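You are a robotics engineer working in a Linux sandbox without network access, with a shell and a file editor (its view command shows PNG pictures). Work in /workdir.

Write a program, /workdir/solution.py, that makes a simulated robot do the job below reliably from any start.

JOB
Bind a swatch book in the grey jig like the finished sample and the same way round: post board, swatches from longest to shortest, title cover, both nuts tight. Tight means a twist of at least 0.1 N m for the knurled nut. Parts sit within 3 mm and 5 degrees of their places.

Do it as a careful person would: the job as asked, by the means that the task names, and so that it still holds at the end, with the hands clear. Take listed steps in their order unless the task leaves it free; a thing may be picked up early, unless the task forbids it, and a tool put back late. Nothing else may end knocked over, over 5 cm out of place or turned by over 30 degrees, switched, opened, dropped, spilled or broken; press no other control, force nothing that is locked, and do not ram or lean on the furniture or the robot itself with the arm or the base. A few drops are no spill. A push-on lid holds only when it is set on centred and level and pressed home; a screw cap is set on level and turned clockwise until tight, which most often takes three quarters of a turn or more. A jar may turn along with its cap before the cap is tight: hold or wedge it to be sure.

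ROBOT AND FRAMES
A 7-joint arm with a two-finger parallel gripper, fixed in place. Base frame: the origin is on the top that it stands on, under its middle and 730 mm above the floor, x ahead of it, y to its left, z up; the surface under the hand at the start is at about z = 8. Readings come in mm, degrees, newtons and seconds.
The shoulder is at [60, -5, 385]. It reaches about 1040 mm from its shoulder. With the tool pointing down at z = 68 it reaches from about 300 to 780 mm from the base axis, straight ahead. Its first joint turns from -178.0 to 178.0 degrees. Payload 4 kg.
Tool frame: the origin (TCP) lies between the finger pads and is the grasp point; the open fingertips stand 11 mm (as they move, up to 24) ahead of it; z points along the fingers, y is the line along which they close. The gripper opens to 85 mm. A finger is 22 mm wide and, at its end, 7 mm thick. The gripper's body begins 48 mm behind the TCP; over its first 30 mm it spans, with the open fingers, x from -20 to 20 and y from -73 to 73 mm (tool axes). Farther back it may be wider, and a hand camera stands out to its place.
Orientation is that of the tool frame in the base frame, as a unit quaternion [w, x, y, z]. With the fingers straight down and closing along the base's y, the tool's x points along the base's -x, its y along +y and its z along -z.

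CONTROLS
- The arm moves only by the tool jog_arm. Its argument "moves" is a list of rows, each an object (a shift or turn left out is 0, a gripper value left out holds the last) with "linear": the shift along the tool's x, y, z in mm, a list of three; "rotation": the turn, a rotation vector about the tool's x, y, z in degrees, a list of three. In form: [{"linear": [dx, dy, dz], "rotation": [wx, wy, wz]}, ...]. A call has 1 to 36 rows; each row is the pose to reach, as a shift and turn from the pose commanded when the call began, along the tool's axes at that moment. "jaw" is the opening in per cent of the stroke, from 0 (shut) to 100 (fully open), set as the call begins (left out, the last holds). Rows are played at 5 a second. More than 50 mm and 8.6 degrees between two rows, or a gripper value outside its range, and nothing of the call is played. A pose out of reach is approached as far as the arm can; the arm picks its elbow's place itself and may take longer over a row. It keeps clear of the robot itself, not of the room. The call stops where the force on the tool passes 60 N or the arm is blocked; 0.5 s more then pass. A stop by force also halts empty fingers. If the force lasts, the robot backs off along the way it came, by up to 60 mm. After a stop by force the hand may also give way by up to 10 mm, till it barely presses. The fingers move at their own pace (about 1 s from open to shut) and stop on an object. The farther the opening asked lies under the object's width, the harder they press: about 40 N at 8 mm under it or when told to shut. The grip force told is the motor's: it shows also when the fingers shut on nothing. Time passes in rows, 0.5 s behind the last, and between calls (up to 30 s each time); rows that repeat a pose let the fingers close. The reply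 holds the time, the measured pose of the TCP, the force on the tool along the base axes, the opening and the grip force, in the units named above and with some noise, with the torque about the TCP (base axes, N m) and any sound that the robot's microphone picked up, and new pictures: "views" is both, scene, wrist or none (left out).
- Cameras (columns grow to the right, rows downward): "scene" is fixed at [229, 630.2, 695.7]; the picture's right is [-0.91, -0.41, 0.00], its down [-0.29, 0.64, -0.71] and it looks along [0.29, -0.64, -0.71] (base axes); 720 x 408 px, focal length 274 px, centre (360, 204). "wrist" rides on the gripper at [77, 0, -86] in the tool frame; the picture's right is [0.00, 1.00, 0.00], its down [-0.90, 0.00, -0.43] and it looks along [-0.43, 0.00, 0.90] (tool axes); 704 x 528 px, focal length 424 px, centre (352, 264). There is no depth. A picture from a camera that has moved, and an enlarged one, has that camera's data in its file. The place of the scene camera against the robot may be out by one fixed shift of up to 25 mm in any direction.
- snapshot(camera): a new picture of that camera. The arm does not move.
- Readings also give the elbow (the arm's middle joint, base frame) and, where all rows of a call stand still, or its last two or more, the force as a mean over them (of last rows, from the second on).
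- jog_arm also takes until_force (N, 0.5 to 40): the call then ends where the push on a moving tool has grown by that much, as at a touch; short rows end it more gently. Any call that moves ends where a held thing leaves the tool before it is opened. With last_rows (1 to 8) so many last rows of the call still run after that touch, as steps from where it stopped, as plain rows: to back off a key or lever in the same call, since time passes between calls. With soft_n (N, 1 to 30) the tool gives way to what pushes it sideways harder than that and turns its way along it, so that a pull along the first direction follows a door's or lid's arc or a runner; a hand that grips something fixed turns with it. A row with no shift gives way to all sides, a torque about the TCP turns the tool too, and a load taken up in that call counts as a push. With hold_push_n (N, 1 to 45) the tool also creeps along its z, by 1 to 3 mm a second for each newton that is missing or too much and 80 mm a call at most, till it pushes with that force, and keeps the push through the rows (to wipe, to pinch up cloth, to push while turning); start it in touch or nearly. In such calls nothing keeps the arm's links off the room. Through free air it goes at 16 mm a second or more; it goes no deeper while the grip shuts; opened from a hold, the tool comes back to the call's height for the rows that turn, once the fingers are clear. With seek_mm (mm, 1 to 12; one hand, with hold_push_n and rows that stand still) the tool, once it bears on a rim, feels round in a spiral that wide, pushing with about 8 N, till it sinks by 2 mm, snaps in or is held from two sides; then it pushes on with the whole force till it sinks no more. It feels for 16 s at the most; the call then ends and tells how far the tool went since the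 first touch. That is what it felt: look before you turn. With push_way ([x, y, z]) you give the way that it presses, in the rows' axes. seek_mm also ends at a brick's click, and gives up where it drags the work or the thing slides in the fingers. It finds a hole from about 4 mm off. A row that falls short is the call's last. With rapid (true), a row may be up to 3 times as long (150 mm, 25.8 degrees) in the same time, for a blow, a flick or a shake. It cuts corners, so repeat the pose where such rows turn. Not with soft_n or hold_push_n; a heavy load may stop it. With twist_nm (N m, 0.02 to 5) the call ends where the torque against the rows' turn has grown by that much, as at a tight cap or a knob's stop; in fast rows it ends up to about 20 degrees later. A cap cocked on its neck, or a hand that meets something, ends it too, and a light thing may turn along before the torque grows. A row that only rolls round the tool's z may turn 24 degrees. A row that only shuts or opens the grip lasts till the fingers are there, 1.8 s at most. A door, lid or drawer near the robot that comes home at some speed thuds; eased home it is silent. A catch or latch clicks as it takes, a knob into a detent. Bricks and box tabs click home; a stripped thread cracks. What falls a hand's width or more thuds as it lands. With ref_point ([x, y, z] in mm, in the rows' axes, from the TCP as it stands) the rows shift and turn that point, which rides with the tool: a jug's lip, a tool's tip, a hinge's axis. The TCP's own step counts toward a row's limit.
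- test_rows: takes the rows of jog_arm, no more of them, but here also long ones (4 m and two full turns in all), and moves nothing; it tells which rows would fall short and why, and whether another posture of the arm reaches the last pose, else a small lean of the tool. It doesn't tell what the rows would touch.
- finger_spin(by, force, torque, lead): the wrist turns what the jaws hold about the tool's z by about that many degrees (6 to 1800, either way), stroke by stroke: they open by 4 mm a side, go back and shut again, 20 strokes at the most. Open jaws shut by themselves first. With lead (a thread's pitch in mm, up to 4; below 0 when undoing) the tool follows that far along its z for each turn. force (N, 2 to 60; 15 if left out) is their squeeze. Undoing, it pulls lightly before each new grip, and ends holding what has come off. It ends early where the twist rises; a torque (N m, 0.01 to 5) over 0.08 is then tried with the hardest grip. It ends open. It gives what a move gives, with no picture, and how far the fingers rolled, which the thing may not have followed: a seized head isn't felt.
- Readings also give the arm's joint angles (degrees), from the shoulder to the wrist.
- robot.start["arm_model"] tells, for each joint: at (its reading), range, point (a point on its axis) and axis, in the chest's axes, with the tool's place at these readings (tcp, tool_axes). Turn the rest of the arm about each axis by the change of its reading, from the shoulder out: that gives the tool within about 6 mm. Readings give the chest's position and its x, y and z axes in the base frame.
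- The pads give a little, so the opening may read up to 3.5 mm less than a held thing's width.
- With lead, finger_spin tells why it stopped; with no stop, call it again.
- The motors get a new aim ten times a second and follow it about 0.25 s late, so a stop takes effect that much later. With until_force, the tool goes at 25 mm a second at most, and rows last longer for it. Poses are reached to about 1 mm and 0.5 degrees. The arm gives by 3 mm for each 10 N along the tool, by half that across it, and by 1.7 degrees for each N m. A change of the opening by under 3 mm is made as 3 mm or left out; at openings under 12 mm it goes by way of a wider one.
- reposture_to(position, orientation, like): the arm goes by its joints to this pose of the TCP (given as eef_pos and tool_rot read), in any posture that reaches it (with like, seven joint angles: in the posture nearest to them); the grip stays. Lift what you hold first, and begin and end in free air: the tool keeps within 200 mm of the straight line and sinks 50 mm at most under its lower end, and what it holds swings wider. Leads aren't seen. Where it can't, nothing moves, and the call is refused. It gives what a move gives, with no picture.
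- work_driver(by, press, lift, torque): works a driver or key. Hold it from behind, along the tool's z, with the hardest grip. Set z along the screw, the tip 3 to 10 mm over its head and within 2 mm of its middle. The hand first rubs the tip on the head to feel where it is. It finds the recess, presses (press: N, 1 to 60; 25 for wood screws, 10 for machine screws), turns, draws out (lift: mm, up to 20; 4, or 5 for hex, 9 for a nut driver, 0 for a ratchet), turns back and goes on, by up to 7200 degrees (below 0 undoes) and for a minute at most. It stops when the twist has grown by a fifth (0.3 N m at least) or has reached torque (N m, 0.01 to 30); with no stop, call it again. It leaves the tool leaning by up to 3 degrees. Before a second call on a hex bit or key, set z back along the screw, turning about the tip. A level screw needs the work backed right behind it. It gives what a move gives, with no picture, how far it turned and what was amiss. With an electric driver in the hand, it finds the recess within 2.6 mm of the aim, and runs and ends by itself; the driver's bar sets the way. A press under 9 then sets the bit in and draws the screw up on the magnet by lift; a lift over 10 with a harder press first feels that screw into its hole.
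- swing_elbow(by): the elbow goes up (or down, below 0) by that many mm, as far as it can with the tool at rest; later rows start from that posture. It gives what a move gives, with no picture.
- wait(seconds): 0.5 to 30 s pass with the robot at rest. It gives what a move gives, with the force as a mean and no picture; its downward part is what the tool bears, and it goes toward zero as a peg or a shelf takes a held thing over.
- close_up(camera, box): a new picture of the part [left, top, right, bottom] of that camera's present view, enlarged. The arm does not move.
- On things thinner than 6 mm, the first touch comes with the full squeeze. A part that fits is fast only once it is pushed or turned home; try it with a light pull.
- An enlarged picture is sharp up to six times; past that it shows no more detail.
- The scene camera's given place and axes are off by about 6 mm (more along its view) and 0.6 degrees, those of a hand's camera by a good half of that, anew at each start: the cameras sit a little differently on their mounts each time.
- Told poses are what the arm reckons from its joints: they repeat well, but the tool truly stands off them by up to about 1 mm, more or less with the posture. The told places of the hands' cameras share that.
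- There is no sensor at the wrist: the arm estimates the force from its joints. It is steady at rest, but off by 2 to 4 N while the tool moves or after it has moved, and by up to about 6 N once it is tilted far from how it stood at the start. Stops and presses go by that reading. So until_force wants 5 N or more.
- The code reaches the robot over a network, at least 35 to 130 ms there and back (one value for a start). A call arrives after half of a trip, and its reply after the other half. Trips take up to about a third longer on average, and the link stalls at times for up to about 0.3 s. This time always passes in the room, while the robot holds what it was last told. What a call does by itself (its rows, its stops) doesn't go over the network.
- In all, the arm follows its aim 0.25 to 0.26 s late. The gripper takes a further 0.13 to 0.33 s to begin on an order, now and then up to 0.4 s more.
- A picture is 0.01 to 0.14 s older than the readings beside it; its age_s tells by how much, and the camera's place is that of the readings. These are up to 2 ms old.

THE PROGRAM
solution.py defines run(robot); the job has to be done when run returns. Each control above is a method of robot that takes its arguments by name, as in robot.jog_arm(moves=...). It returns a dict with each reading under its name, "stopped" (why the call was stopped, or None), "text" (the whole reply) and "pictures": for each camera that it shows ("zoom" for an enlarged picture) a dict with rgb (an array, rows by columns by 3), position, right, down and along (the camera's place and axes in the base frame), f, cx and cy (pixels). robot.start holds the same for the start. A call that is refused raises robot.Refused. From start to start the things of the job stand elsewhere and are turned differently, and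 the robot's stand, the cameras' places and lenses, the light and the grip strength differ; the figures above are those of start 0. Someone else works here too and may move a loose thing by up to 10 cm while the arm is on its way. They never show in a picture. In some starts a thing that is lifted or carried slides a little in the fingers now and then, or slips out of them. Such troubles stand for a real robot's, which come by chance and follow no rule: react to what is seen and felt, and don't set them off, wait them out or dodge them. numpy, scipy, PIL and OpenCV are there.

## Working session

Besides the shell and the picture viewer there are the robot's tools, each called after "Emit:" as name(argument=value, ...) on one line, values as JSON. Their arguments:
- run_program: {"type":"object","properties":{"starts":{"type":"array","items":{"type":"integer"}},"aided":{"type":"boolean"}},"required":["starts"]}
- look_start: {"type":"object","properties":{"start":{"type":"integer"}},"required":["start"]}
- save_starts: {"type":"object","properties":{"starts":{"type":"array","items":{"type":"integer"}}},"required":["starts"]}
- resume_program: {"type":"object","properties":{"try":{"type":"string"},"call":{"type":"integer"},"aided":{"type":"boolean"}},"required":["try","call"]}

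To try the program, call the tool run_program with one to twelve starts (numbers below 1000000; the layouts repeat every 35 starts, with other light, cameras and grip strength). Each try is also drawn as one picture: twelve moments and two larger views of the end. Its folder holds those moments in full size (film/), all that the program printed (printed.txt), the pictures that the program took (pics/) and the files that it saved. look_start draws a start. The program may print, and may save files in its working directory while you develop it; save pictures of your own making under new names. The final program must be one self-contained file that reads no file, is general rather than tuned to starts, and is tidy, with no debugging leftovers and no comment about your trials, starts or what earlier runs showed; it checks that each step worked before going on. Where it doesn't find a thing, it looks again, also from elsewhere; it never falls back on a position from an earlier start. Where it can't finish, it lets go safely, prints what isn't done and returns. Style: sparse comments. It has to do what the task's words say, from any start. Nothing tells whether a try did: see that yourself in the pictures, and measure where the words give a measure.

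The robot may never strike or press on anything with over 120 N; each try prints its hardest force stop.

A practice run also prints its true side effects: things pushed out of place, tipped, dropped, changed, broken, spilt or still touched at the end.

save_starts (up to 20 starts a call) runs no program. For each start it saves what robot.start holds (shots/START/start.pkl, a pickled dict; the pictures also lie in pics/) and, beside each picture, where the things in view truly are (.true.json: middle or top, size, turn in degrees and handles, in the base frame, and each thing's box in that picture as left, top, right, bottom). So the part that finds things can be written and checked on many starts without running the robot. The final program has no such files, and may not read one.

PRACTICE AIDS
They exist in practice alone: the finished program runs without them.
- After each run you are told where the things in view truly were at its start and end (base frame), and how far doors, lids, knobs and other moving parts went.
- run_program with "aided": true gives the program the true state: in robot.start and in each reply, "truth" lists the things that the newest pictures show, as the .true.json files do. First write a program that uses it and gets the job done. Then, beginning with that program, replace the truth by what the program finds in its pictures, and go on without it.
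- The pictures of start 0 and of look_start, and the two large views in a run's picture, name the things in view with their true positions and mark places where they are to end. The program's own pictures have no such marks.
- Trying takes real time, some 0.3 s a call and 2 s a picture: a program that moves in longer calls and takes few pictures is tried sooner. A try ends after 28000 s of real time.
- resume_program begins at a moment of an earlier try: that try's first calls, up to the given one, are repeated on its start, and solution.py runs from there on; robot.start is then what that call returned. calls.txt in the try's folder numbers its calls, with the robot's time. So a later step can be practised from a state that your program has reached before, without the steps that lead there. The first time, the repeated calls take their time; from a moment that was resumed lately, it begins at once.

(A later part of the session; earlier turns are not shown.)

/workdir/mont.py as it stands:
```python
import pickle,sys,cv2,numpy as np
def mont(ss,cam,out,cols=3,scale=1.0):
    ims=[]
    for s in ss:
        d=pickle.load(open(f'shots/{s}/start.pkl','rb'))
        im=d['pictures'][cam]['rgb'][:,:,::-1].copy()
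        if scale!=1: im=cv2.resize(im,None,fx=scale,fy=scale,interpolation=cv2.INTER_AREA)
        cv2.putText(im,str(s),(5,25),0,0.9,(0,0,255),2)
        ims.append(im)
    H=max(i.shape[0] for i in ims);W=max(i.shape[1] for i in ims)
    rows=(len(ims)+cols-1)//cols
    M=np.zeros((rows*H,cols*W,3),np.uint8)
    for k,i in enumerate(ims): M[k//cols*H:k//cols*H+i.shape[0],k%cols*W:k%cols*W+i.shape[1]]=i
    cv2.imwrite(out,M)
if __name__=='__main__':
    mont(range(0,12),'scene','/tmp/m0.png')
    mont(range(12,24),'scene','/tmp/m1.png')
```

View /tmp/m0.png

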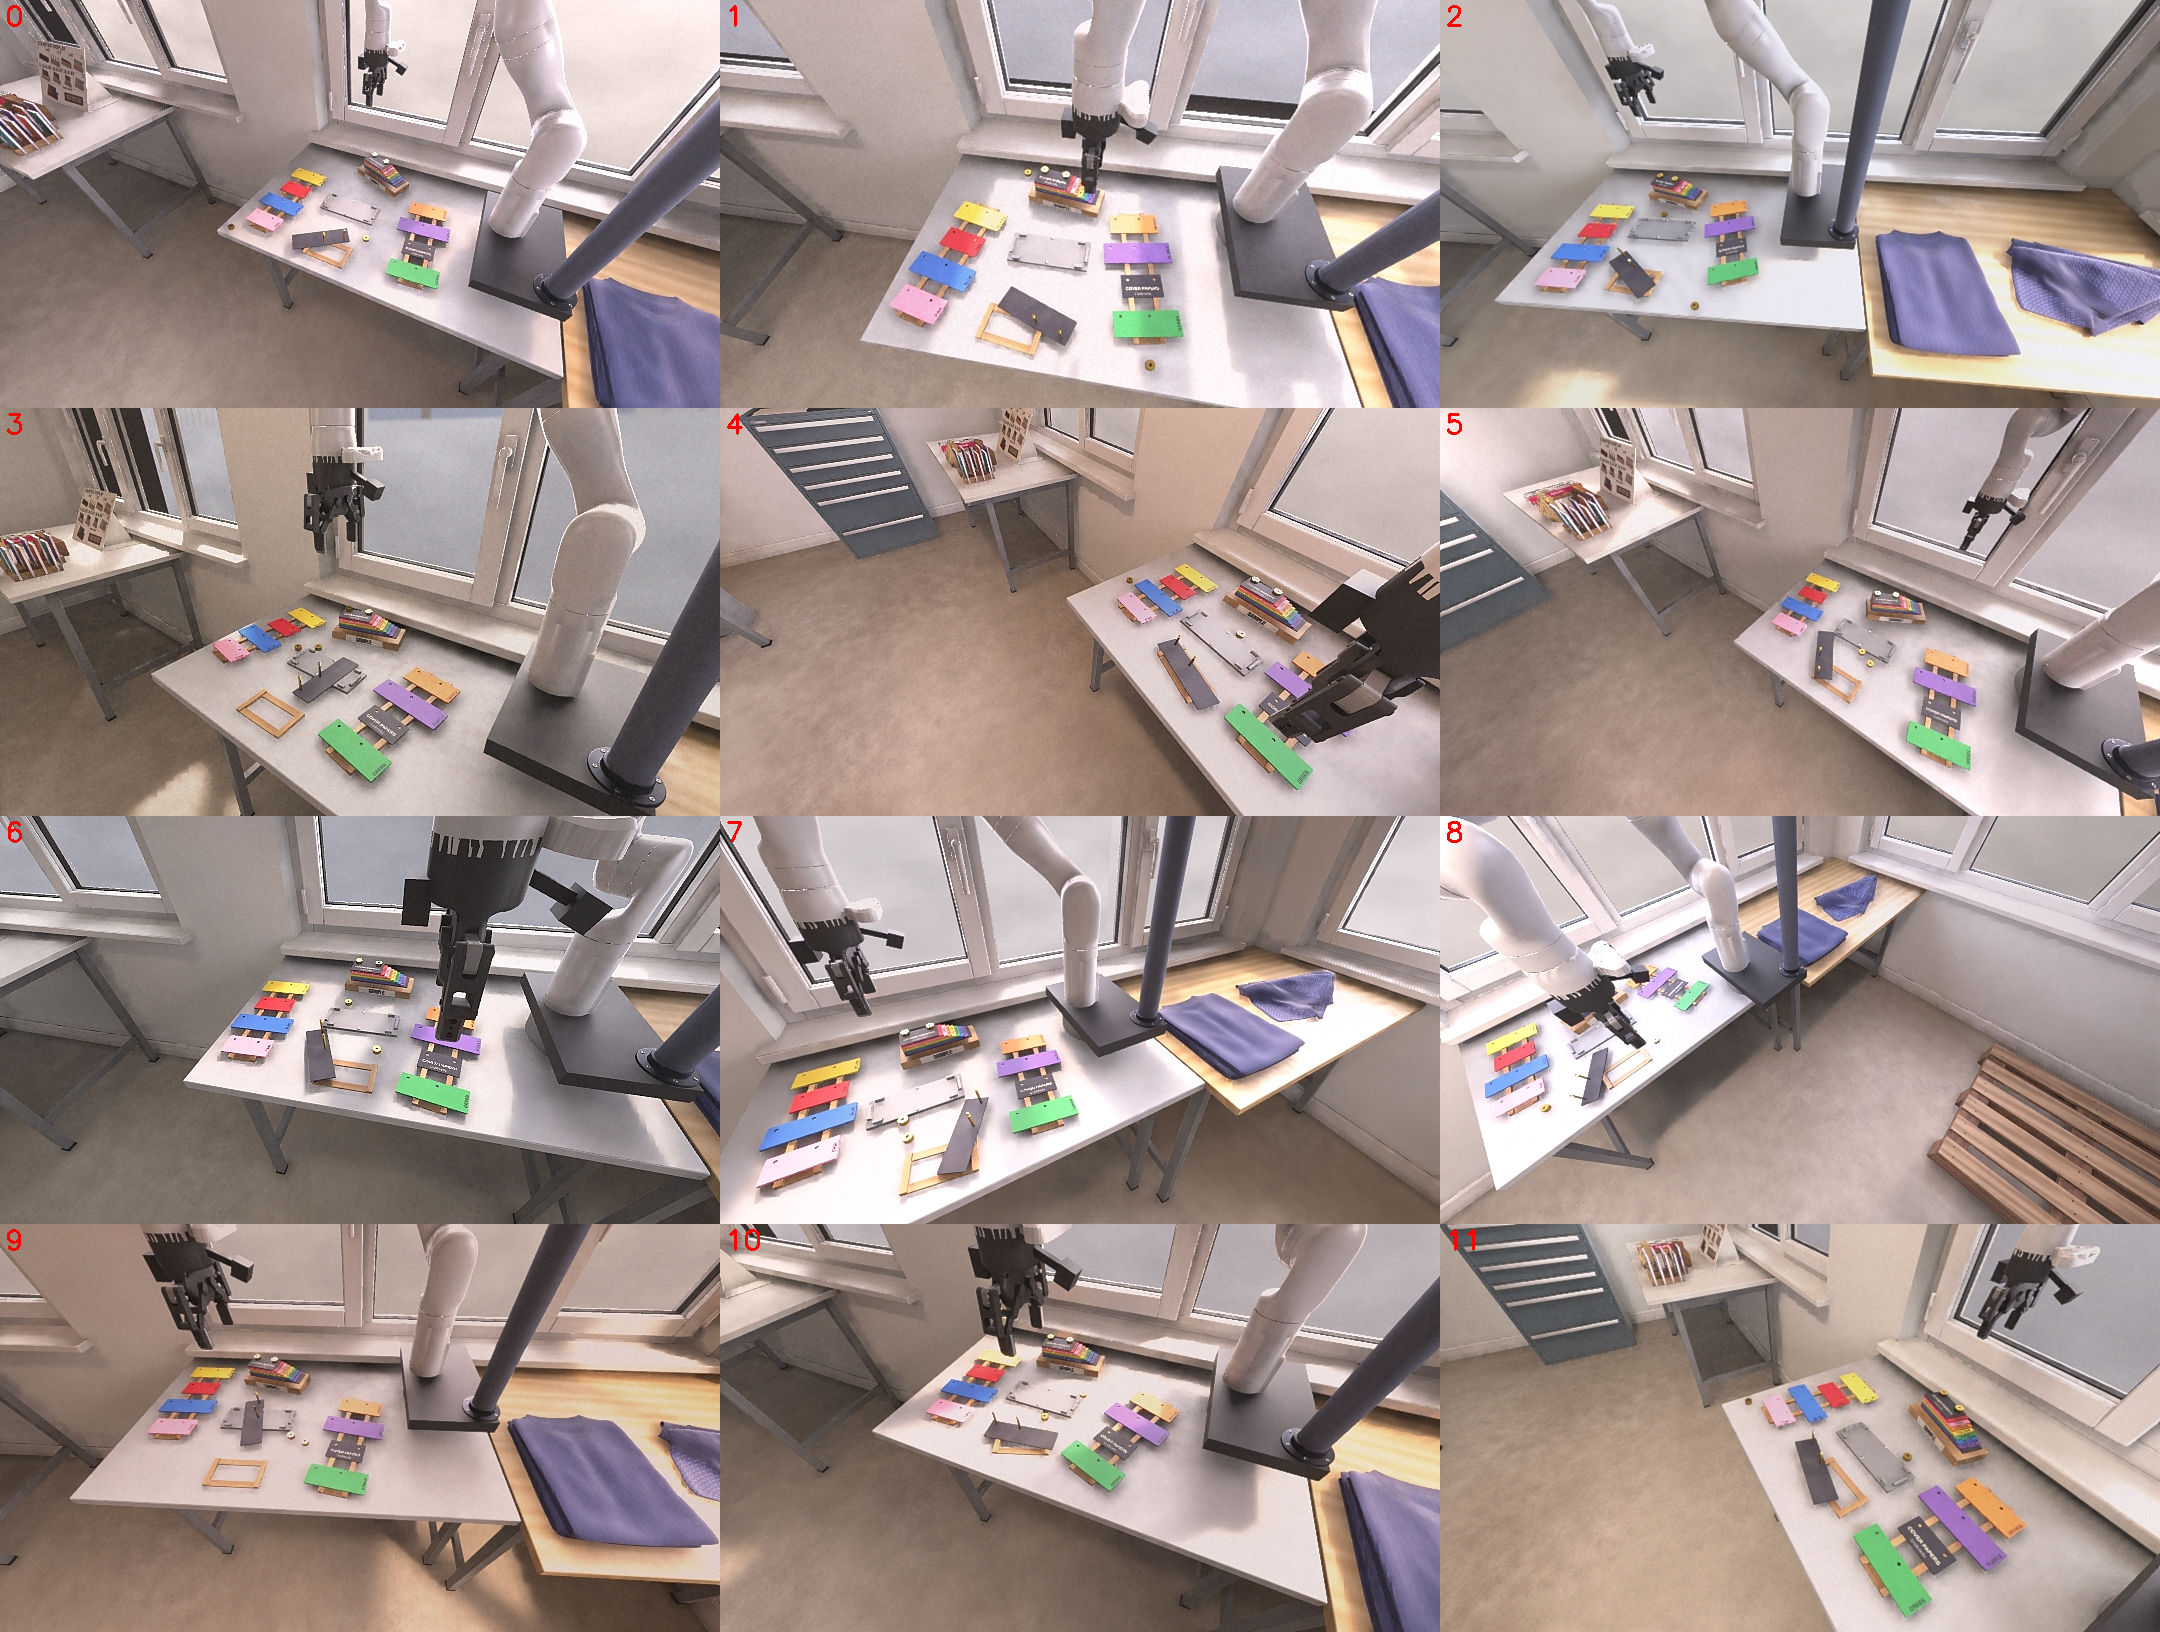

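```bash
cd /workdir; python3 -c "
from mont import mont
mont(range(12,24),'scene','/tmp/m1.png')
mont(range(24,36),'scene','/tmp/m2.png')
"
cat > stats.py <<'E'
import json,sys,pickle,numpy as np
for s in range(38):
    d=pickle.load(open(f'shots/{s}/start.pkl','rb'))
    T={}
    for c in ('scene','wrist'):
        for t in json.load(open(f'shots/{s}/pics/000_{c}.true.json'))['things']:
            if 'size' in t: T[(t['name'],tuple(t['centre']))]=t
    T=list(T.values())
    f=lambda t:'(%d,%d,%d y%d t%d)'%(*t['centre'],t['yaw'],t['tilt'])
    g=lambda n:' '.join(f(t) for t in T if t['name']==n)
    sw=[t for t in T if t['name']=='paper swatch']
    print(s,'eef',[int(v) for v in d['eef_pos']],'PB',g('post board'),'N',' '.join('(%d,%d,%d t%d)'%(*t['centre'],t['tilt']) for t in T if t['name']=='knurled nut'),'S',g('finished sample'), 'n',len(sw),'L',[int(t['size'][0]) for t in sw] if [int(t['size'][0]) for t in sw]!=[164,154,144,134,124,114,104] else '', 'pur',f(sw[0]),'blu',f(sw[1]), set(t['name'] for t in T)-{'post board','knurled nut','finished sample','paper swatch','title cover','slat rest'} or '')
E
python3 stats.py
```

```text
0 eef [543, -184, 305] PB (552,199,30 y36 t3) N (842,277,6 t0) (426,139,6 t0) S (485,-157,37 y156 t0) n 7 L  pur (272,31,10 y-175 t0) blu (755,125,10 y177 t0) 
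1 eef [436, 95, 266] PB (526,297,31 y-20 t2) N (650,-107,6 t0) (279,359,6 t0) S (517,-36,37 y171 t0) n 7 L  pur (315,115,10 y-171 t0) blu (769,232,10 y168 t0) 
2 eef [570, -99, 314] PB (545,303,31 y145 t0) N (332,381,6 t0) (553,76,6 t0) S (536,-16,37 y167 t0) n 7 L  pur (307,115,10 y-162 t0) blu (736,248,10 y180 t0) 
3 eef [466, 152, 346] PB (499,169,31 y-94 t0) N (654,114,6 t0) (608,81,6 t0) S (530,-52,37 y-165 t0) n 7 L  pur (301,128,10 y171 t0) blu (777,148,10 y170 t0) 
4 eef [373, 394, 286] PB (512,288,31 y165 t0) N (835,192,6 t0) (510,80,6 t0) S  n 7 L  pur (331,107,10 y-178 t0) blu (728,171,10 y180 t0) 
5 eef [402, -223, 241] PB (605,268,31 y-60 t0) N (513,191,6 t0) (473,214,6 t0) S (498,-31,37 y-151 t0) n 7 L  pur (272,154,10 y-169 t0) blu (777,157,10 y-174 t0) 
6 eef [372, 359, 332] PB (606,171,30 y114 t5) N (583,-34,6 t0) (473,137,6 t0) S  n 7 L  pur (313,70,10 y170 t0) blu (783,103,10 y-179 t0) 
7 eef [539, 61, 264] PB (445,227,29 y65 t7) N (551,190,6 t0) (559,140,6 t0) S (464,-83,37 y-177 t0) n 7 L  pur (262,96,10 y173 t0) blu (728,69,10 y-180 t0) 
8 eef [435, 186, 274] PB (609,-19,29 y-120 t14) N (738,-18,6 t0) (421,4,6 t0) S  n 7 L  pur (284,-239,10 y-161 t0) blu (764,-186,10 y172 t0) 
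9 eef [499, 209, 307] PB (544,152,31 y105 t0) N (383,219,6 t0) (425,199,6 t0) S (524,-39,37 y167 t0) n 7 L  pur (257,163,10 y170 t0) blu (755,103,10 y-180 t0) 
10 eef [460, 288, 291] PB (520,281,31 y-172 t0) N (495,204,6 t0) (435,85,6 t0) S (526,-40,37 y-175 t0) n 7 L  pur (271,141,10 y159 t0) blu (736,194,10 y-177 t0) 
11 eef [549, -160, 238] PB (555,285,31 y166 t0) N (847,334,6 t0) (483,76,6 t0) S (503,-63,37 y168 t0) n 7 L  pur (312,106,10 y179 t0) blu (763,192,10 y175 t0) 
12 eef [502, -209, 285] PB (512,286,31 y138 t3) N (436,73,6 t0) (651,158,6 t0) S (535,-48,37 y-169 t0) n 7 L  pur (291,134,10 y180 t0) blu (760,136,10 y180 t0) 
13 eef [491, 231, 294] PB (426,268,28 y65 t5) N (619,193,6 t0) (562,233,6 t0) S (521,-20,37 y-159 t0) n 7 L  pur (306,102,10 y-171 t0) blu (781,238,10 y178 t0) 
14 eef [460, -289, 347] PB (448,-40,31 y-161 t3) N (429,62,6 t0) (583,58,6 t0) S (630,-338,37 y178 t0) n 7 L  pur (265,-208,10 y179 t0) blu (710,-46,10 y-178 t0) 
15 eef [249, -344, 313] PB (528,38,31 y170 t0) N (563,-56,6 t0) S  n 7 L  pur (330,-237,10 y-179 t0) blu (710,-61,10 y-177 t0) 
16 eef [447, 159, 251] PB (463,252,29 y13 t14) N (750,347,6 t0) (602,307,6 t0) S (456,13,37 y153 t0) n 7 L  pur (207,152,10 y165 t0) blu (702,177,10 y-178 t0) 
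17 eef [541, -47, 240] PB (524,240,29 y-26 t9) N (359,265,6 t0) (443,21,6 t0) S (410,-90,37 y-178 t0) n 7 L  pur (262,113,10 y-179 t0) blu (714,131,10 y174 t0) 
18 eef [414, -197, 282] PB (496,303,31 y165 t0) N (624,68,6 t0) (432,-1,6 t0) S (574,-47,37 y-171 t0) n 7 L  pur (257,139,10 y180 t0) blu (770,184,10 y-176 t0) 
19 eef [368, 377, 316] PB (507,167,31 y-82 t0) N (421,247,6 t0) (318,1,6 t0) S  n 7 L  pur (275,171,10 y-174 t0) blu (713,166,10 y175 t0) 
20 eef [478, -258, 347] PB (483,235,27 y95 t2) N (592,61,6 t0) (445,-6,6 t0) S (418,-103,37 y169 t0) n 7 L  pur (217,126,10 y172 t0) blu (697,174,10 y-177 t0) 
21 eef [451, 86, 347] PB (599,199,31 y-119 t7) N (408,-159,6 t0) (604,104,6 t0) S (546,-104,37 y-156 t0) n 7 L  pur (309,77,10 y165 t0) blu (753,136,10 y176 t0) 
22 eef [306, 387, 264] PB (543,329,31 y-156 t0) N (611,78,6 t0) (597,227,6 t0) S  n 7 L  pur (312,150,10 y-177 t0) blu (738,209,10 y-164 t0) 
23 eef [431, 245, 305] PB (526,317,31 y160 t0) N (618,232,6 t0) (629,-6,6 t0) S (494,18,37 y171 t0) n 7 L  pur (263,61,10 y180 t0) blu (752,195,10 y176 t0) 
24 eef [533, -129, 346] PB (462,276,30 y177 t15) N (552,74,6 t0) (367,344,6 t0) S (431,-61,37 y-157 t0) n 7 L  pur (242,119,10 y179 t0) blu (695,179,10 y173 t0) 
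25 eef [510, -213, 348] PB (595,284,32 y26 t3) N (547,27,6 t0) (383,114,6 t0) S (510,-99,37 y-169 t0) n 7 L  pur (291,27,10 y-178 t0) blu (760,102,10 y-180 t0) 
26 eef [536, -89, 292] PB (569,304,30 y50 t3) N (462,-123,6 t0) (418,108,6 t0) S (513,-24,37 y-178 t0) n 7 L  pur (286,149,10 y165 t0) blu (756,193,10 y163 t0) 
27 eef [354, 424, 242] PB (588,291,31 y-24 t0) N (555,176,6 t0) (487,171,6 t0) S  n 7 L  pur (317,82,10 y-169 t0) blu (781,184,10 y176 t0) 
28 eef [451, 90, 347] PB (584,318,31 y-165 t0) N (441,226,6 t0) (596,204,6 t0) S (503,-61,37 y-176 t0) n 7 L  pur (307,114,10 y170 t0) blu (729,111,10 y174 t0) 
29 eef [558, -221, 275] PB (457,92,31 y179 t0) N (560,-53,6 t0) (610,-50,6 t0) S (488,-296,37 y-153 t0) n 7 L  pur (237,-207,10 y161 t0) blu (724,-85,10 y-177 t0) 
30 eef [455, 123, 311] PB (475,248,28 y-149 t7) N (567,71,6 t0) (427,83,6 t0) S (539,-45,37 y174 t0) n 7 L  pur (286,173,10 y-179 t0) blu (775,259,10 y176 t0) 
31 eef [387, 331, 346] PB (575,346,31 y3 t2) N (435,324,6 t0) (418,95,6 t0) S  n 7 L  pur (280,142,10 y169 t0) blu (741,159,10 y179 t0) 
32 eef [528, 124, 317] PB (533,299,31 y17 t0) N (638,386,6 t0) S (575,-61,37 y-165 t0) n 7 L  pur (283,139,10 y166 t0) blu (730,246,10 y178 t0) 
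33 eef [523, -145, 281] PB (519,-154,31 y-106 t0) N (827,-154,6 t0) (424,-207,6 t0) S (515,-328,37 y-177 t0) n 7 L  pur (274,-201,10 y-171 t0) blu (730,-43,10 y173 t0) 
34 eef [542, -39, 260] PB (553,247,31 y-57 t0) N (366,173,6 t0) (419,232,6 t0) S (446,-61,37 y165 t0) n 7 L  pur (238,100,10 y167 t0) blu (713,242,10 y175 t0) 
35 eef [542, 23, 301] PB (552,199,30 y36 t3) N (842,277,6 t0) (426,139,6 t0) S (485,-157,37 y156 t0) n 7 L  pur (272,31,10 y-175 t0) blu (755,125,10 y177 t0) 
36 eef [181, 420, 239] PB (526,297,31 y-20 t2) N (279,359,6 t0) S  n 7 L  pur (315,115,10 y-171 t0) blu (769,232,10 y168 t0) 
37 eef [326, 284, 247] PB (545,303,31 y145 t0) N (332,381,6 t0) (553,76,6 t0) S (536,-16,37 y167 t0) n 7 L  pur (307,115,10 y-162 t0) blu (736,248,10 y180 t0) 
```

View /tmp/m1.png

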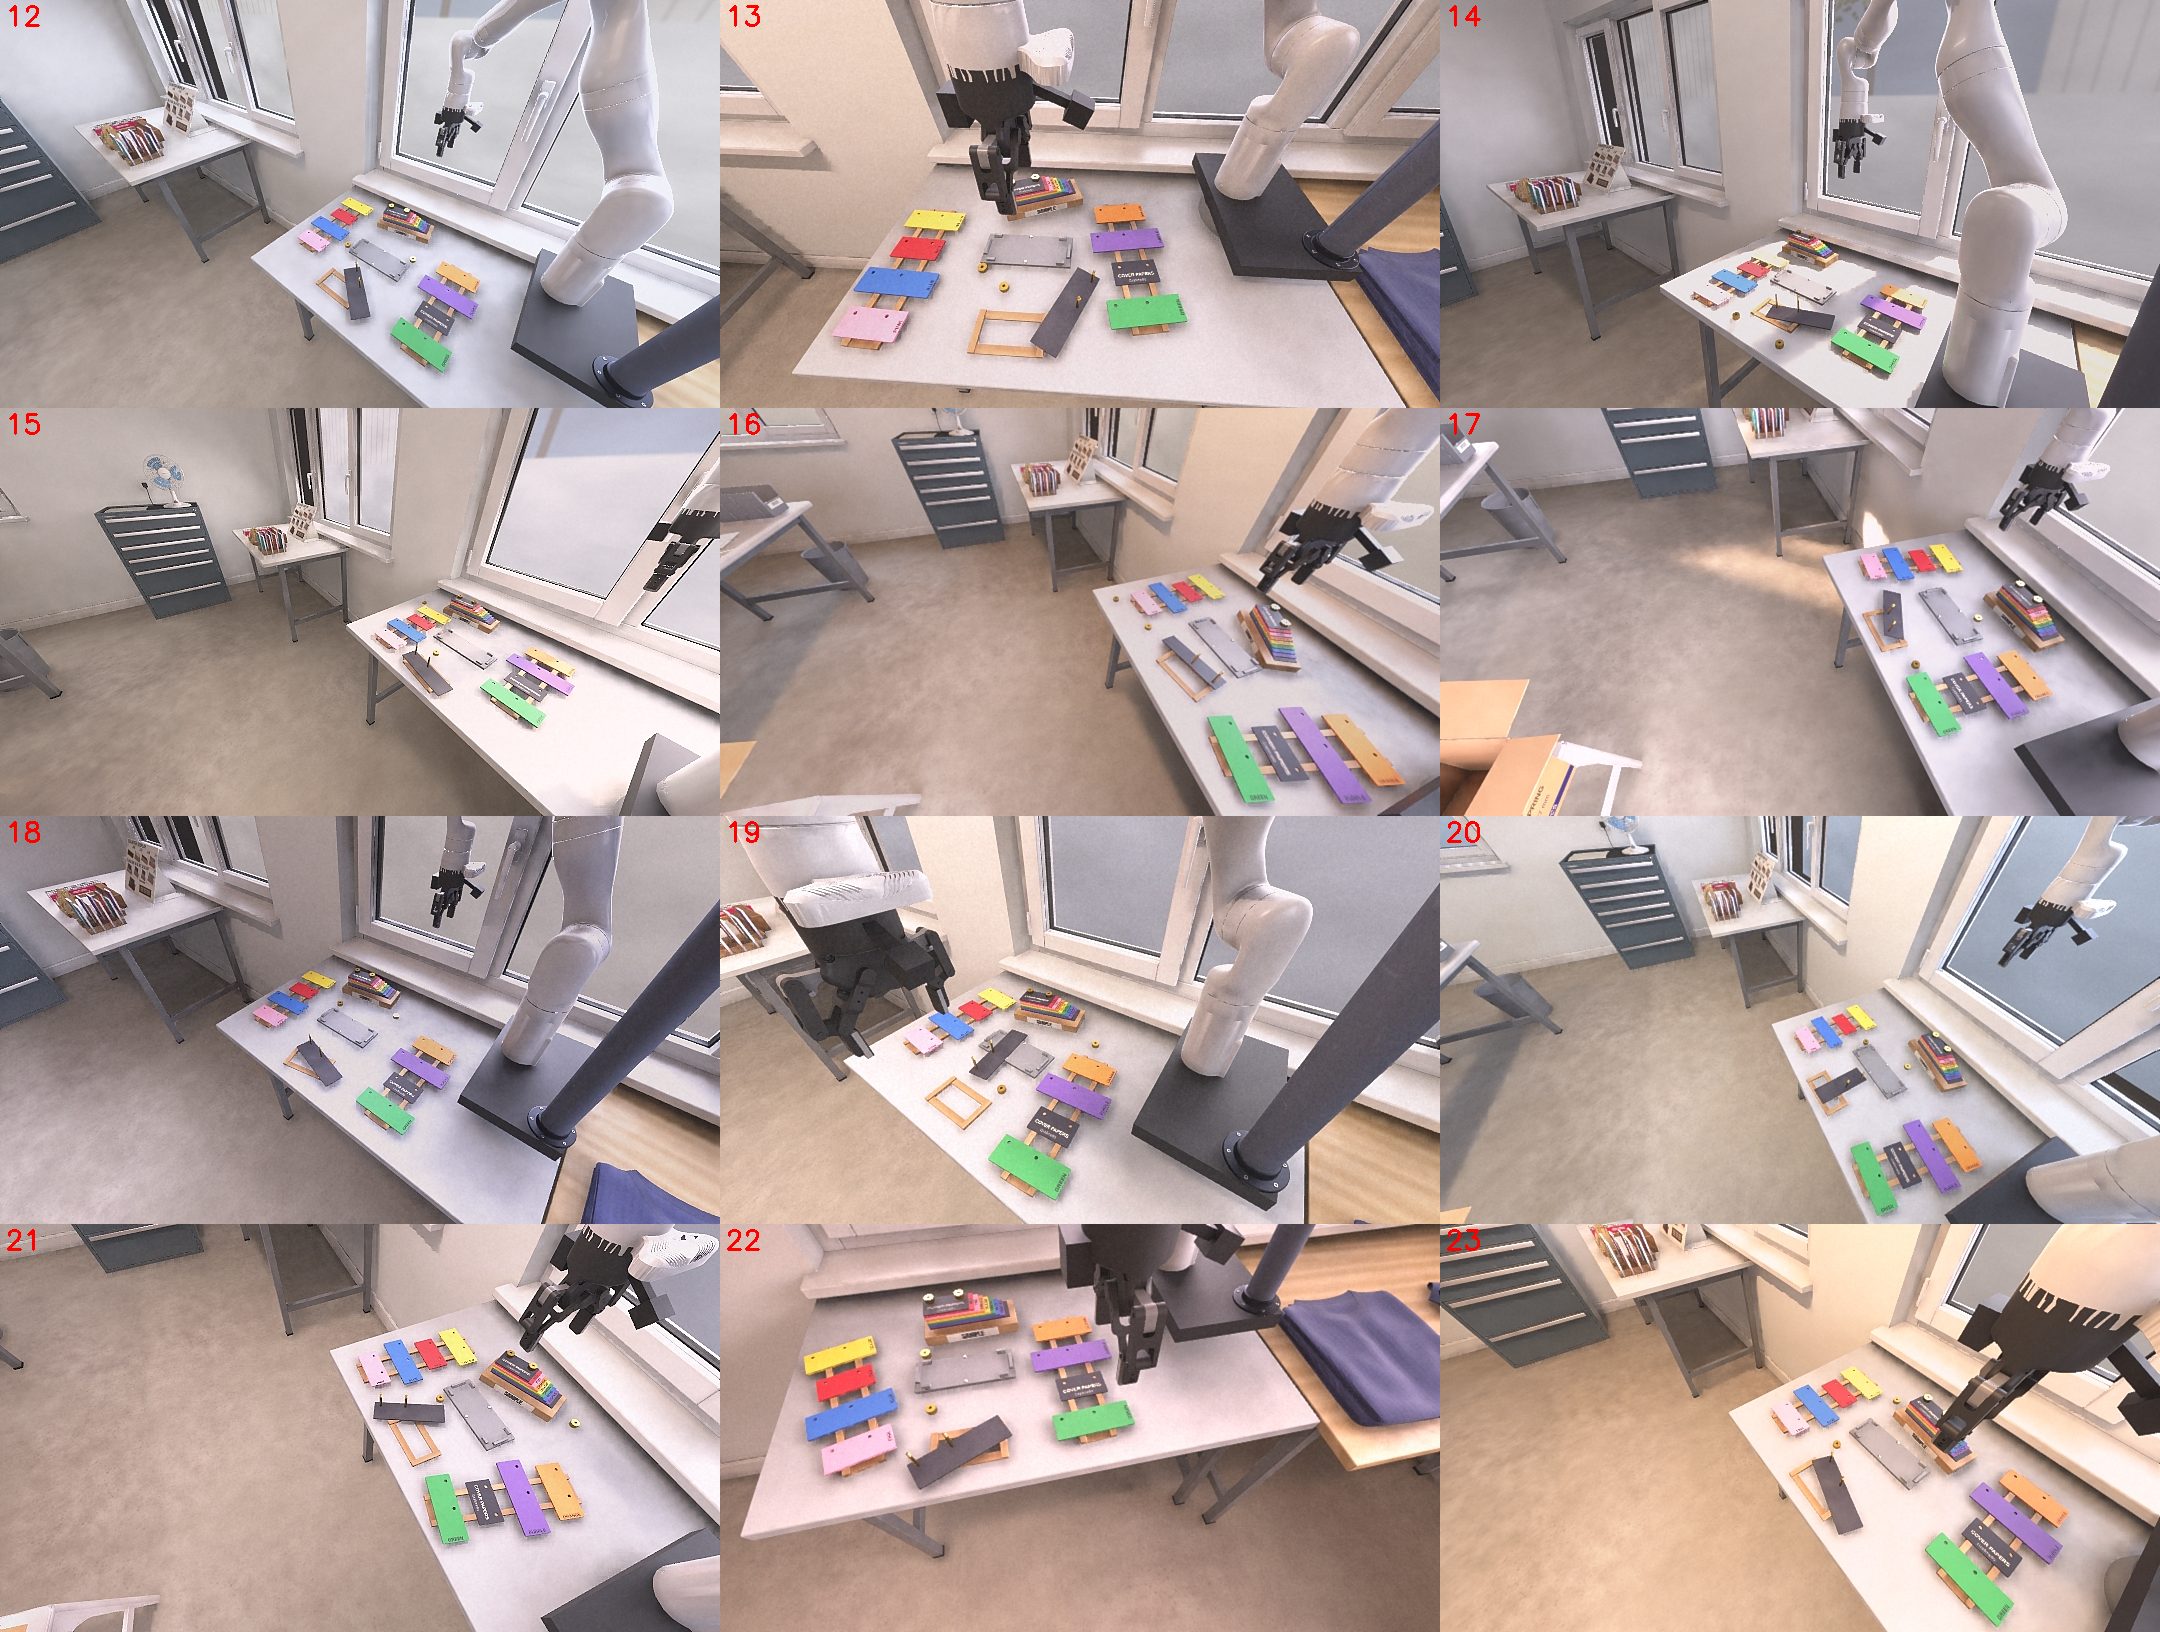

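View /tmp/m2.png

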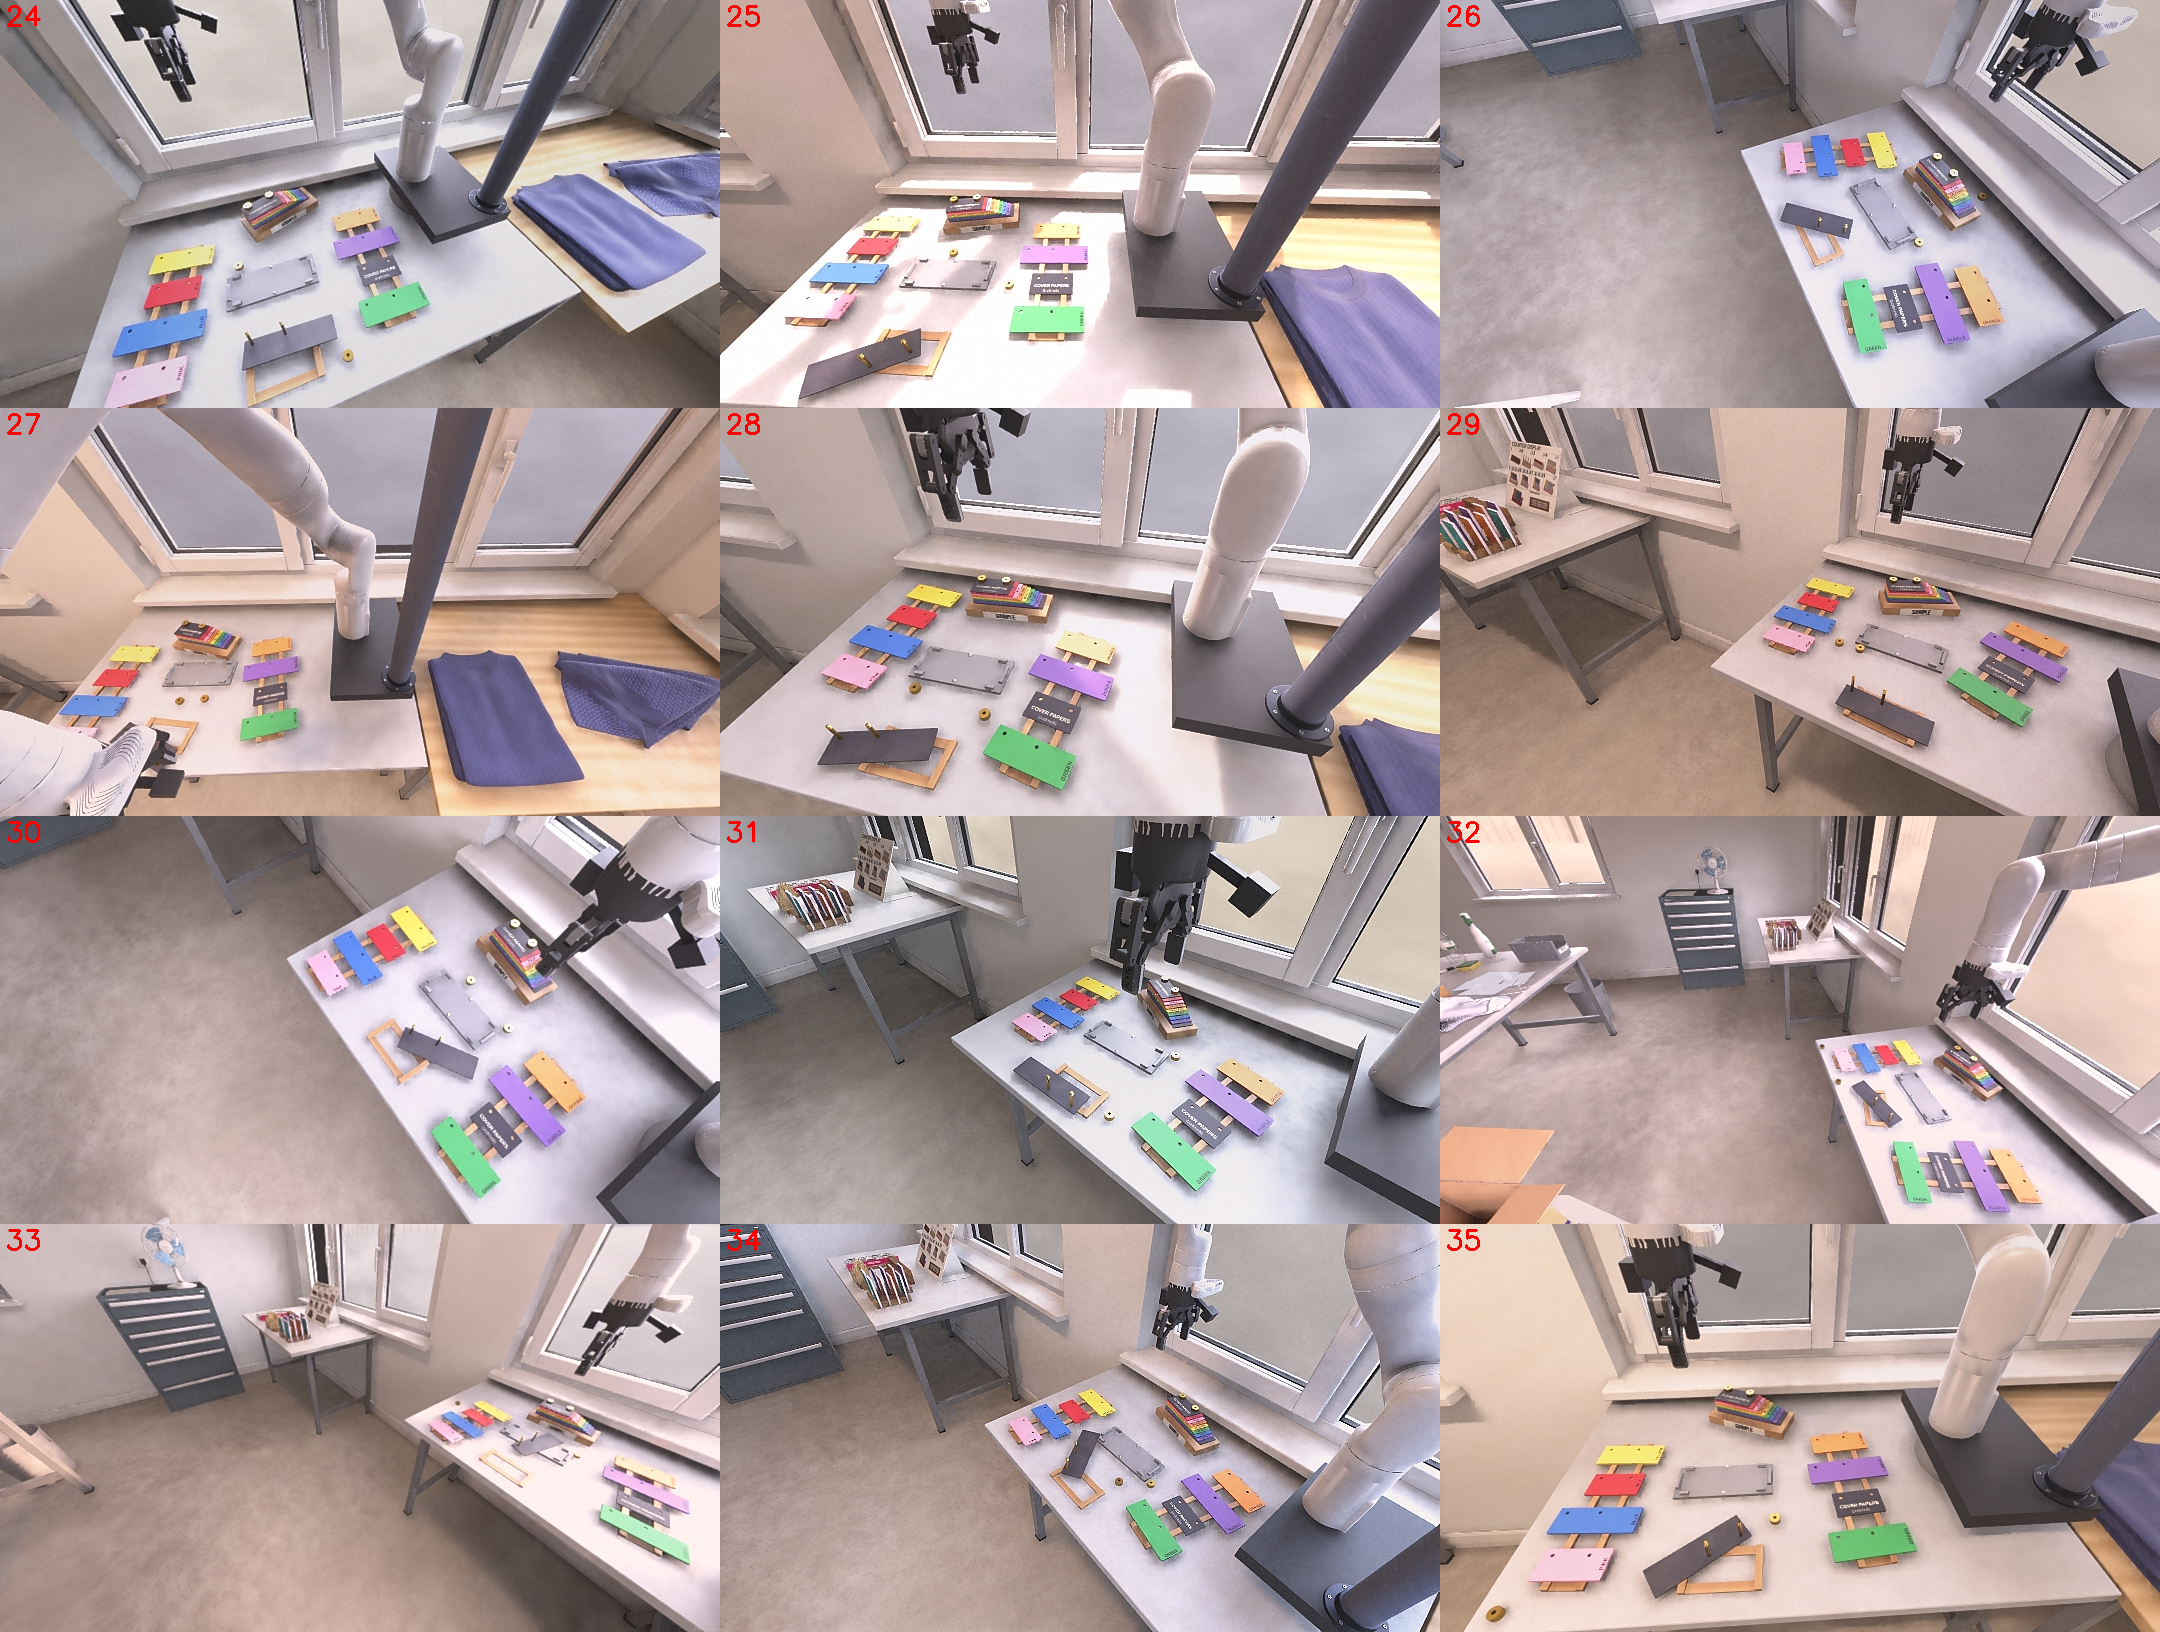

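```bash
mkdir -p /workdir/dev; cd /workdir; cat > dev/base0.py <<'E'
import numpy as np, pickle, time
from scipy.spatial.transform import Rotation as Rot
def q2R(q): return Rot.from_quat([q[1],q[2],q[3],q[0]]).as_matrix()
def R2q(R):
    x,y,z,w=Rot.from_matrix(R).as_quat(); return [float(w),float(x),float(y),float(z)]
def down(yaw,pitch=0):
    return Rot.from_euler('z',yaw,degrees=True).as_matrix()@Rot.from_euler('y',-pitch,degrees=True).as_matrix()@np.diag([1.,-1,-1])
LOG=[]
class A:
    def __init__(s,robot):
        s.r=robot; s.last=robot.start
    def note(s,tag,r,full=False):
        s.last=r if 'eef_pos' in r else s.last
        LOG.append((tag,r))
        if full: print(tag,r['text'])
        elif 'eef_pos' in r: print(tag,r['t'],r['eef_pos'],r['tool_rot'],'F',r['force'],'T',r['ft_torque'],'w',r['width'],r['gripper_force'],'q',r['joint angles'],r['stopped'])
        return r
    @property
    def p(s): return np.array(s.last['eef_pos'],float)
    @property
    def R(s): return q2R(s.last['tool_rot'])
    def go(s,p,R=None,tag='go',step=40,full=False,hold=0,**kw):
        R=s.R if R is None else R
        d=s.R.T@(np.array(p,float)-s.p); w=Rot.from_matrix(s.R.T@R).as_rotvec(degrees=True)
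        n=int(max(1,np.ceil(np.linalg.norm(d)/step),np.ceil(np.linalg.norm(w)/8)))
        rows=[{'linear':(d*k/n).tolist(),'rotation':(w*k/n).tolist()} for k in range(1,n+1)]
        rows+=[rows[-1]]*hold
        r=s.note(tag,s.r.jog_arm(moves=rows,**kw),full)
        print('     err',np.round(s.p-p,2),np.round(Rot.from_matrix(s.R@R.T).as_rotvec(degrees=True),2))
        return r
    def save(s): pickle.dump(LOG,open('log.pkl','wb'))
E
cat dev/base0.py > solution.py; cat >> solution.py <<'E'
def run(robot):
    a=A(robot)
    print(robot.start.keys())
    a.go([500,150,300])
    a.note('rep',robot.reposture_to(position=[500,150,250],orientation=R2q(down(0)),like=[-15,30,0,100,0,50,-15]),True)
    a.go([500,150,300],down(0,20),views='both',full=True)
    a.go([512,140,130],down(0,25),views='wrist')
    a.note('cu',robot.close_up(camera='wrist',box=[252,100,452,250]),True)
    a.go([520,288,110],down(-15,20),views='wrist')
    a.go([520,230,60],down(-90,-20),views='wrist')
    a.go([520,230,130],down(-90,0))
    a.go([340,191,100],down(0,10),views='wrist')
    a.go([510,80,130],down(0,0),views='wrist')
    a.go([510,-20,150],down(0,10),views='wrist')
    a.go([700,171,100],down(0,20),views='wrist')
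    a.go([700,171,100],down(0,20),views='wrist',jaw=64)
    a.go([700,171,100],down(0,20),views='wrist',jaw=24)
    a.go([700,171,100],down(0,20),views='wrist',jaw=0,hold=4)
    a.save()
E
```

```text
(no output)
```

Emit:
run_program(starts=[4], aided=true)

```text
start 4: the program ran to its end; ended at 38 s after 15 calls; force stops 0; side effects: none; picture: runs/005_start4/film.png
truly, at the start (base frame, mm): post board middle [512.0, 288.0, 31.0], turned 165.0 degrees; paper swatch middle [331.0, 107.0, 10.0], turned -178.0 degrees; paper swatch middle [728.0, 171.0, 10.0], turned 180.0 degrees; paper swatch middle [326.0, 275.0, 10.0], turned -178.0 degrees; paper swatch middle [728.0, 3.0, 10.0], turned 180.0 degrees; paper swatch middle [333.0, 23.0, 10.0], turned -178.0 degrees; paper swatch middle [729.0, 255.0, 10.0], turned 180.0 degrees; paper swatch middle [728.0, 87.0, 10.0], turned 180.0 degrees; title cover middle [328.0, 191.0, 10.0], turned -178.0 degrees; knurled nut middle [835.0, 192.0, 6.0], turned 52.0 degrees; knurled nut middle [510.0, 80.0, 6.0], turned 122.0 degrees; slat rest middle [512.0, 288.0, 4.0], turned 165.0 degrees; slat rest middle [329.0, 149.0, 4.0], turned -178.0 degrees
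truly, at the end (base frame, mm): post board middle [512.0, 288.0, 31.0], turned 165.0 degrees; paper swatch middle [331.0, 107.0, 10.0], turned -178.0 degrees; paper swatch middle [728.0, 171.0, 10.0], turned 180.0 degrees; paper swatch middle [326.0, 275.0, 10.0], turned -178.0 degrees; paper swatch middle [728.0, 3.0, 10.0], turned 180.0 degrees; paper swatch middle [333.0, 23.0, 10.0], turned -178.0 degrees; paper swatch middle [729.0, 255.0, 10.0], turned 180.0 degrees; paper swatch middle [728.0, 87.0, 10.0], turned 180.0 degrees; title cover middle [328.0, 191.0, 10.0], turned -178.0 degrees; knurled nut middle [835.0, 192.0, 6.0], turned 52.0 degrees; knurled nut middle [510.0, 80.0, 6.0], turned 122.0 degrees; slat rest middle [728.0, 129.0, 4.0], turned 180.0 degrees; slat rest middle [512.0, 288.0, 4.0], turned 165.0 degrees; finished sample middle [522.0, -43.0, 37.0], turned -175.0 degrees; slat rest middle [329.0, 149.0, 4.0], turned -178.0 degrees
position: [0.1, -0.1, 384.9]
chest axes: [[1.0, 0.0, 0.0], [0.0, 1.0, 0.0], [0.0, 0.0, 1.0]]
     err [-0.2 -0.4 -0.1] [-0.11 -0.15 -0.02]
go 16.4 [511.8, 141.2, 130.0] [-0.003, 0.976, -0.001, 0.216] F [-0.3, -1.4, -1.1] T [0.12, -0.11, -0.04] w 85.2 0.1 q [41.4, 40.6, 25.1, 125.9, 40.3, -9.2, -66.4] None
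     err [-0.2  1.2  0. ] [ 0.36  0.04 -0.04]
cu 3.52 times; it has an f, cx and cy of its own
go 18.6 [520.0, 286.8, 109.3] [0.025, 0.976, -0.128, 0.175] F [-1.2, -0.9, 0.5] T [-0.02, -0.17, -0.07] w 85.2 0.1 q [47.2, 47.9, 8.9, 100.9, 27.9, 22.8, -81.7] None
     err [ 0.  -1.2 -0.7] [-0.31 -0.29  0.02]
go 21.4 [519.4, 230.3, 60.8] [0.12, -0.696, 0.696, 0.126] F [-2.4, -2.7, -0.7] T [0.44, -0.42, -0.21] w 85.2 0.0 q [4.1, 55.6, -17.0, 99.6, -14.7, 22.4, -90.0] None
     err [-0.6  0.3  0.8] [0.04 0.48 0.08]
go 23.3 [519.6, 230.3, 129.3] [0.002, -0.707, 0.708, -0.002] F [-0.8, -2.6, -0.3] T [0.37, -0.23, -0.04] w 85.2 0.1 q [29.4, 46.4, 4.8, 92.4, -5.1, 41.2, -112.5] None
     err [-0.4  0.3 -0.7] [ 0.   -0.32 -0.08]
go 26.4 [339.8, 190.7, 100.2] [0.001, 0.996, 0.001, 0.087] F [-0.6, -4.1, 0.6] T [0.68, -0.05, 0.0] w 85.2 0.0 q [48.2, 38.0, 11.1, 135.5, 32.0, -0.7, -71.8] None
     err [-0.2 -0.3  0.2] [-0.12  0.02  0.1 ]
go 28.1 [510.3, 79.1, 129.7] [0.0, 1.0, 0.002, -0.002] F [-2.6, -1.5, -1.5] T [0.12, -0.45, -0.1] w 85.2 0.1 q [-5.0, 44.5, -22.6, 103.2, 26.1, 37.7, -32.6] None
     err [ 0.3 -0.9 -0.3] [0.   0.23 0.23]
go 30.1 [509.9, -18.8, 149.4] [0.001, 0.996, -0.001, 0.086] F [-2.6, 0.3, -1.4] T [-0.13, -0.43, -0.27] w 85.2 0.0 q [-16.4, 37.2, -19.3, 114.9, 31.1, 22.3, -26.4] None
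     err [-0.1  1.2 -0.6] [-0.1   0.13 -0.12]
go 32.8 [700.0, 169.1, 102.5] [-0.002, 0.985, -0.003, 0.175] F [-2.5, -1.9, 1.1] T [0.19, -0.26, 0.06] w 85.2 0.0 q [11.9, 56.0, -10.0, 81.7, 32.0, 26.4, -43.3] None
     err [ 0.  -1.9  2.5] [ 0.29 -0.15 -0.3 ]
go 34.8 [700.9, 171.8, 99.6] [0.001, 0.985, 0.001, 0.173] F [-1.4, -2.1, 1.0] T [0.3, -0.25, 0.03] w 54.5 0.0 q [12.2, 56.6, -10.1, 80.9, 32.0, 27.1, -42.9] None
     err [ 0.9  0.8 -0.4] [-0.13  0.08  0.09]
go 36.1 [699.1, 171.5, 100.0] [-0.003, 0.984, 0.001, 0.175] F [0.2, -2.3, 0.8] T [0.34, -0.01, 0.12] w 20.4 0.1 q [12.0, 56.3, -10.0, 81.8, 32.1, 26.1, -43.1] None
     err [-0.9  0.5  0. ] [ 0.32 -0.17  0.17]
go 37.7 [700.3, 171.3, 100.0] [0.001, 0.985, -0.003, 0.173] F [-1.9, -2.3, 0.7] T [0.29, -0.33, 0.1] w 0.0 23.6 q [12.4, 56.5, -9.8, 81.0, 31.9, 27.1, -43.3] None
     err [0.3 0.3 0. ] [-0.05  0.08 -0.36]
```

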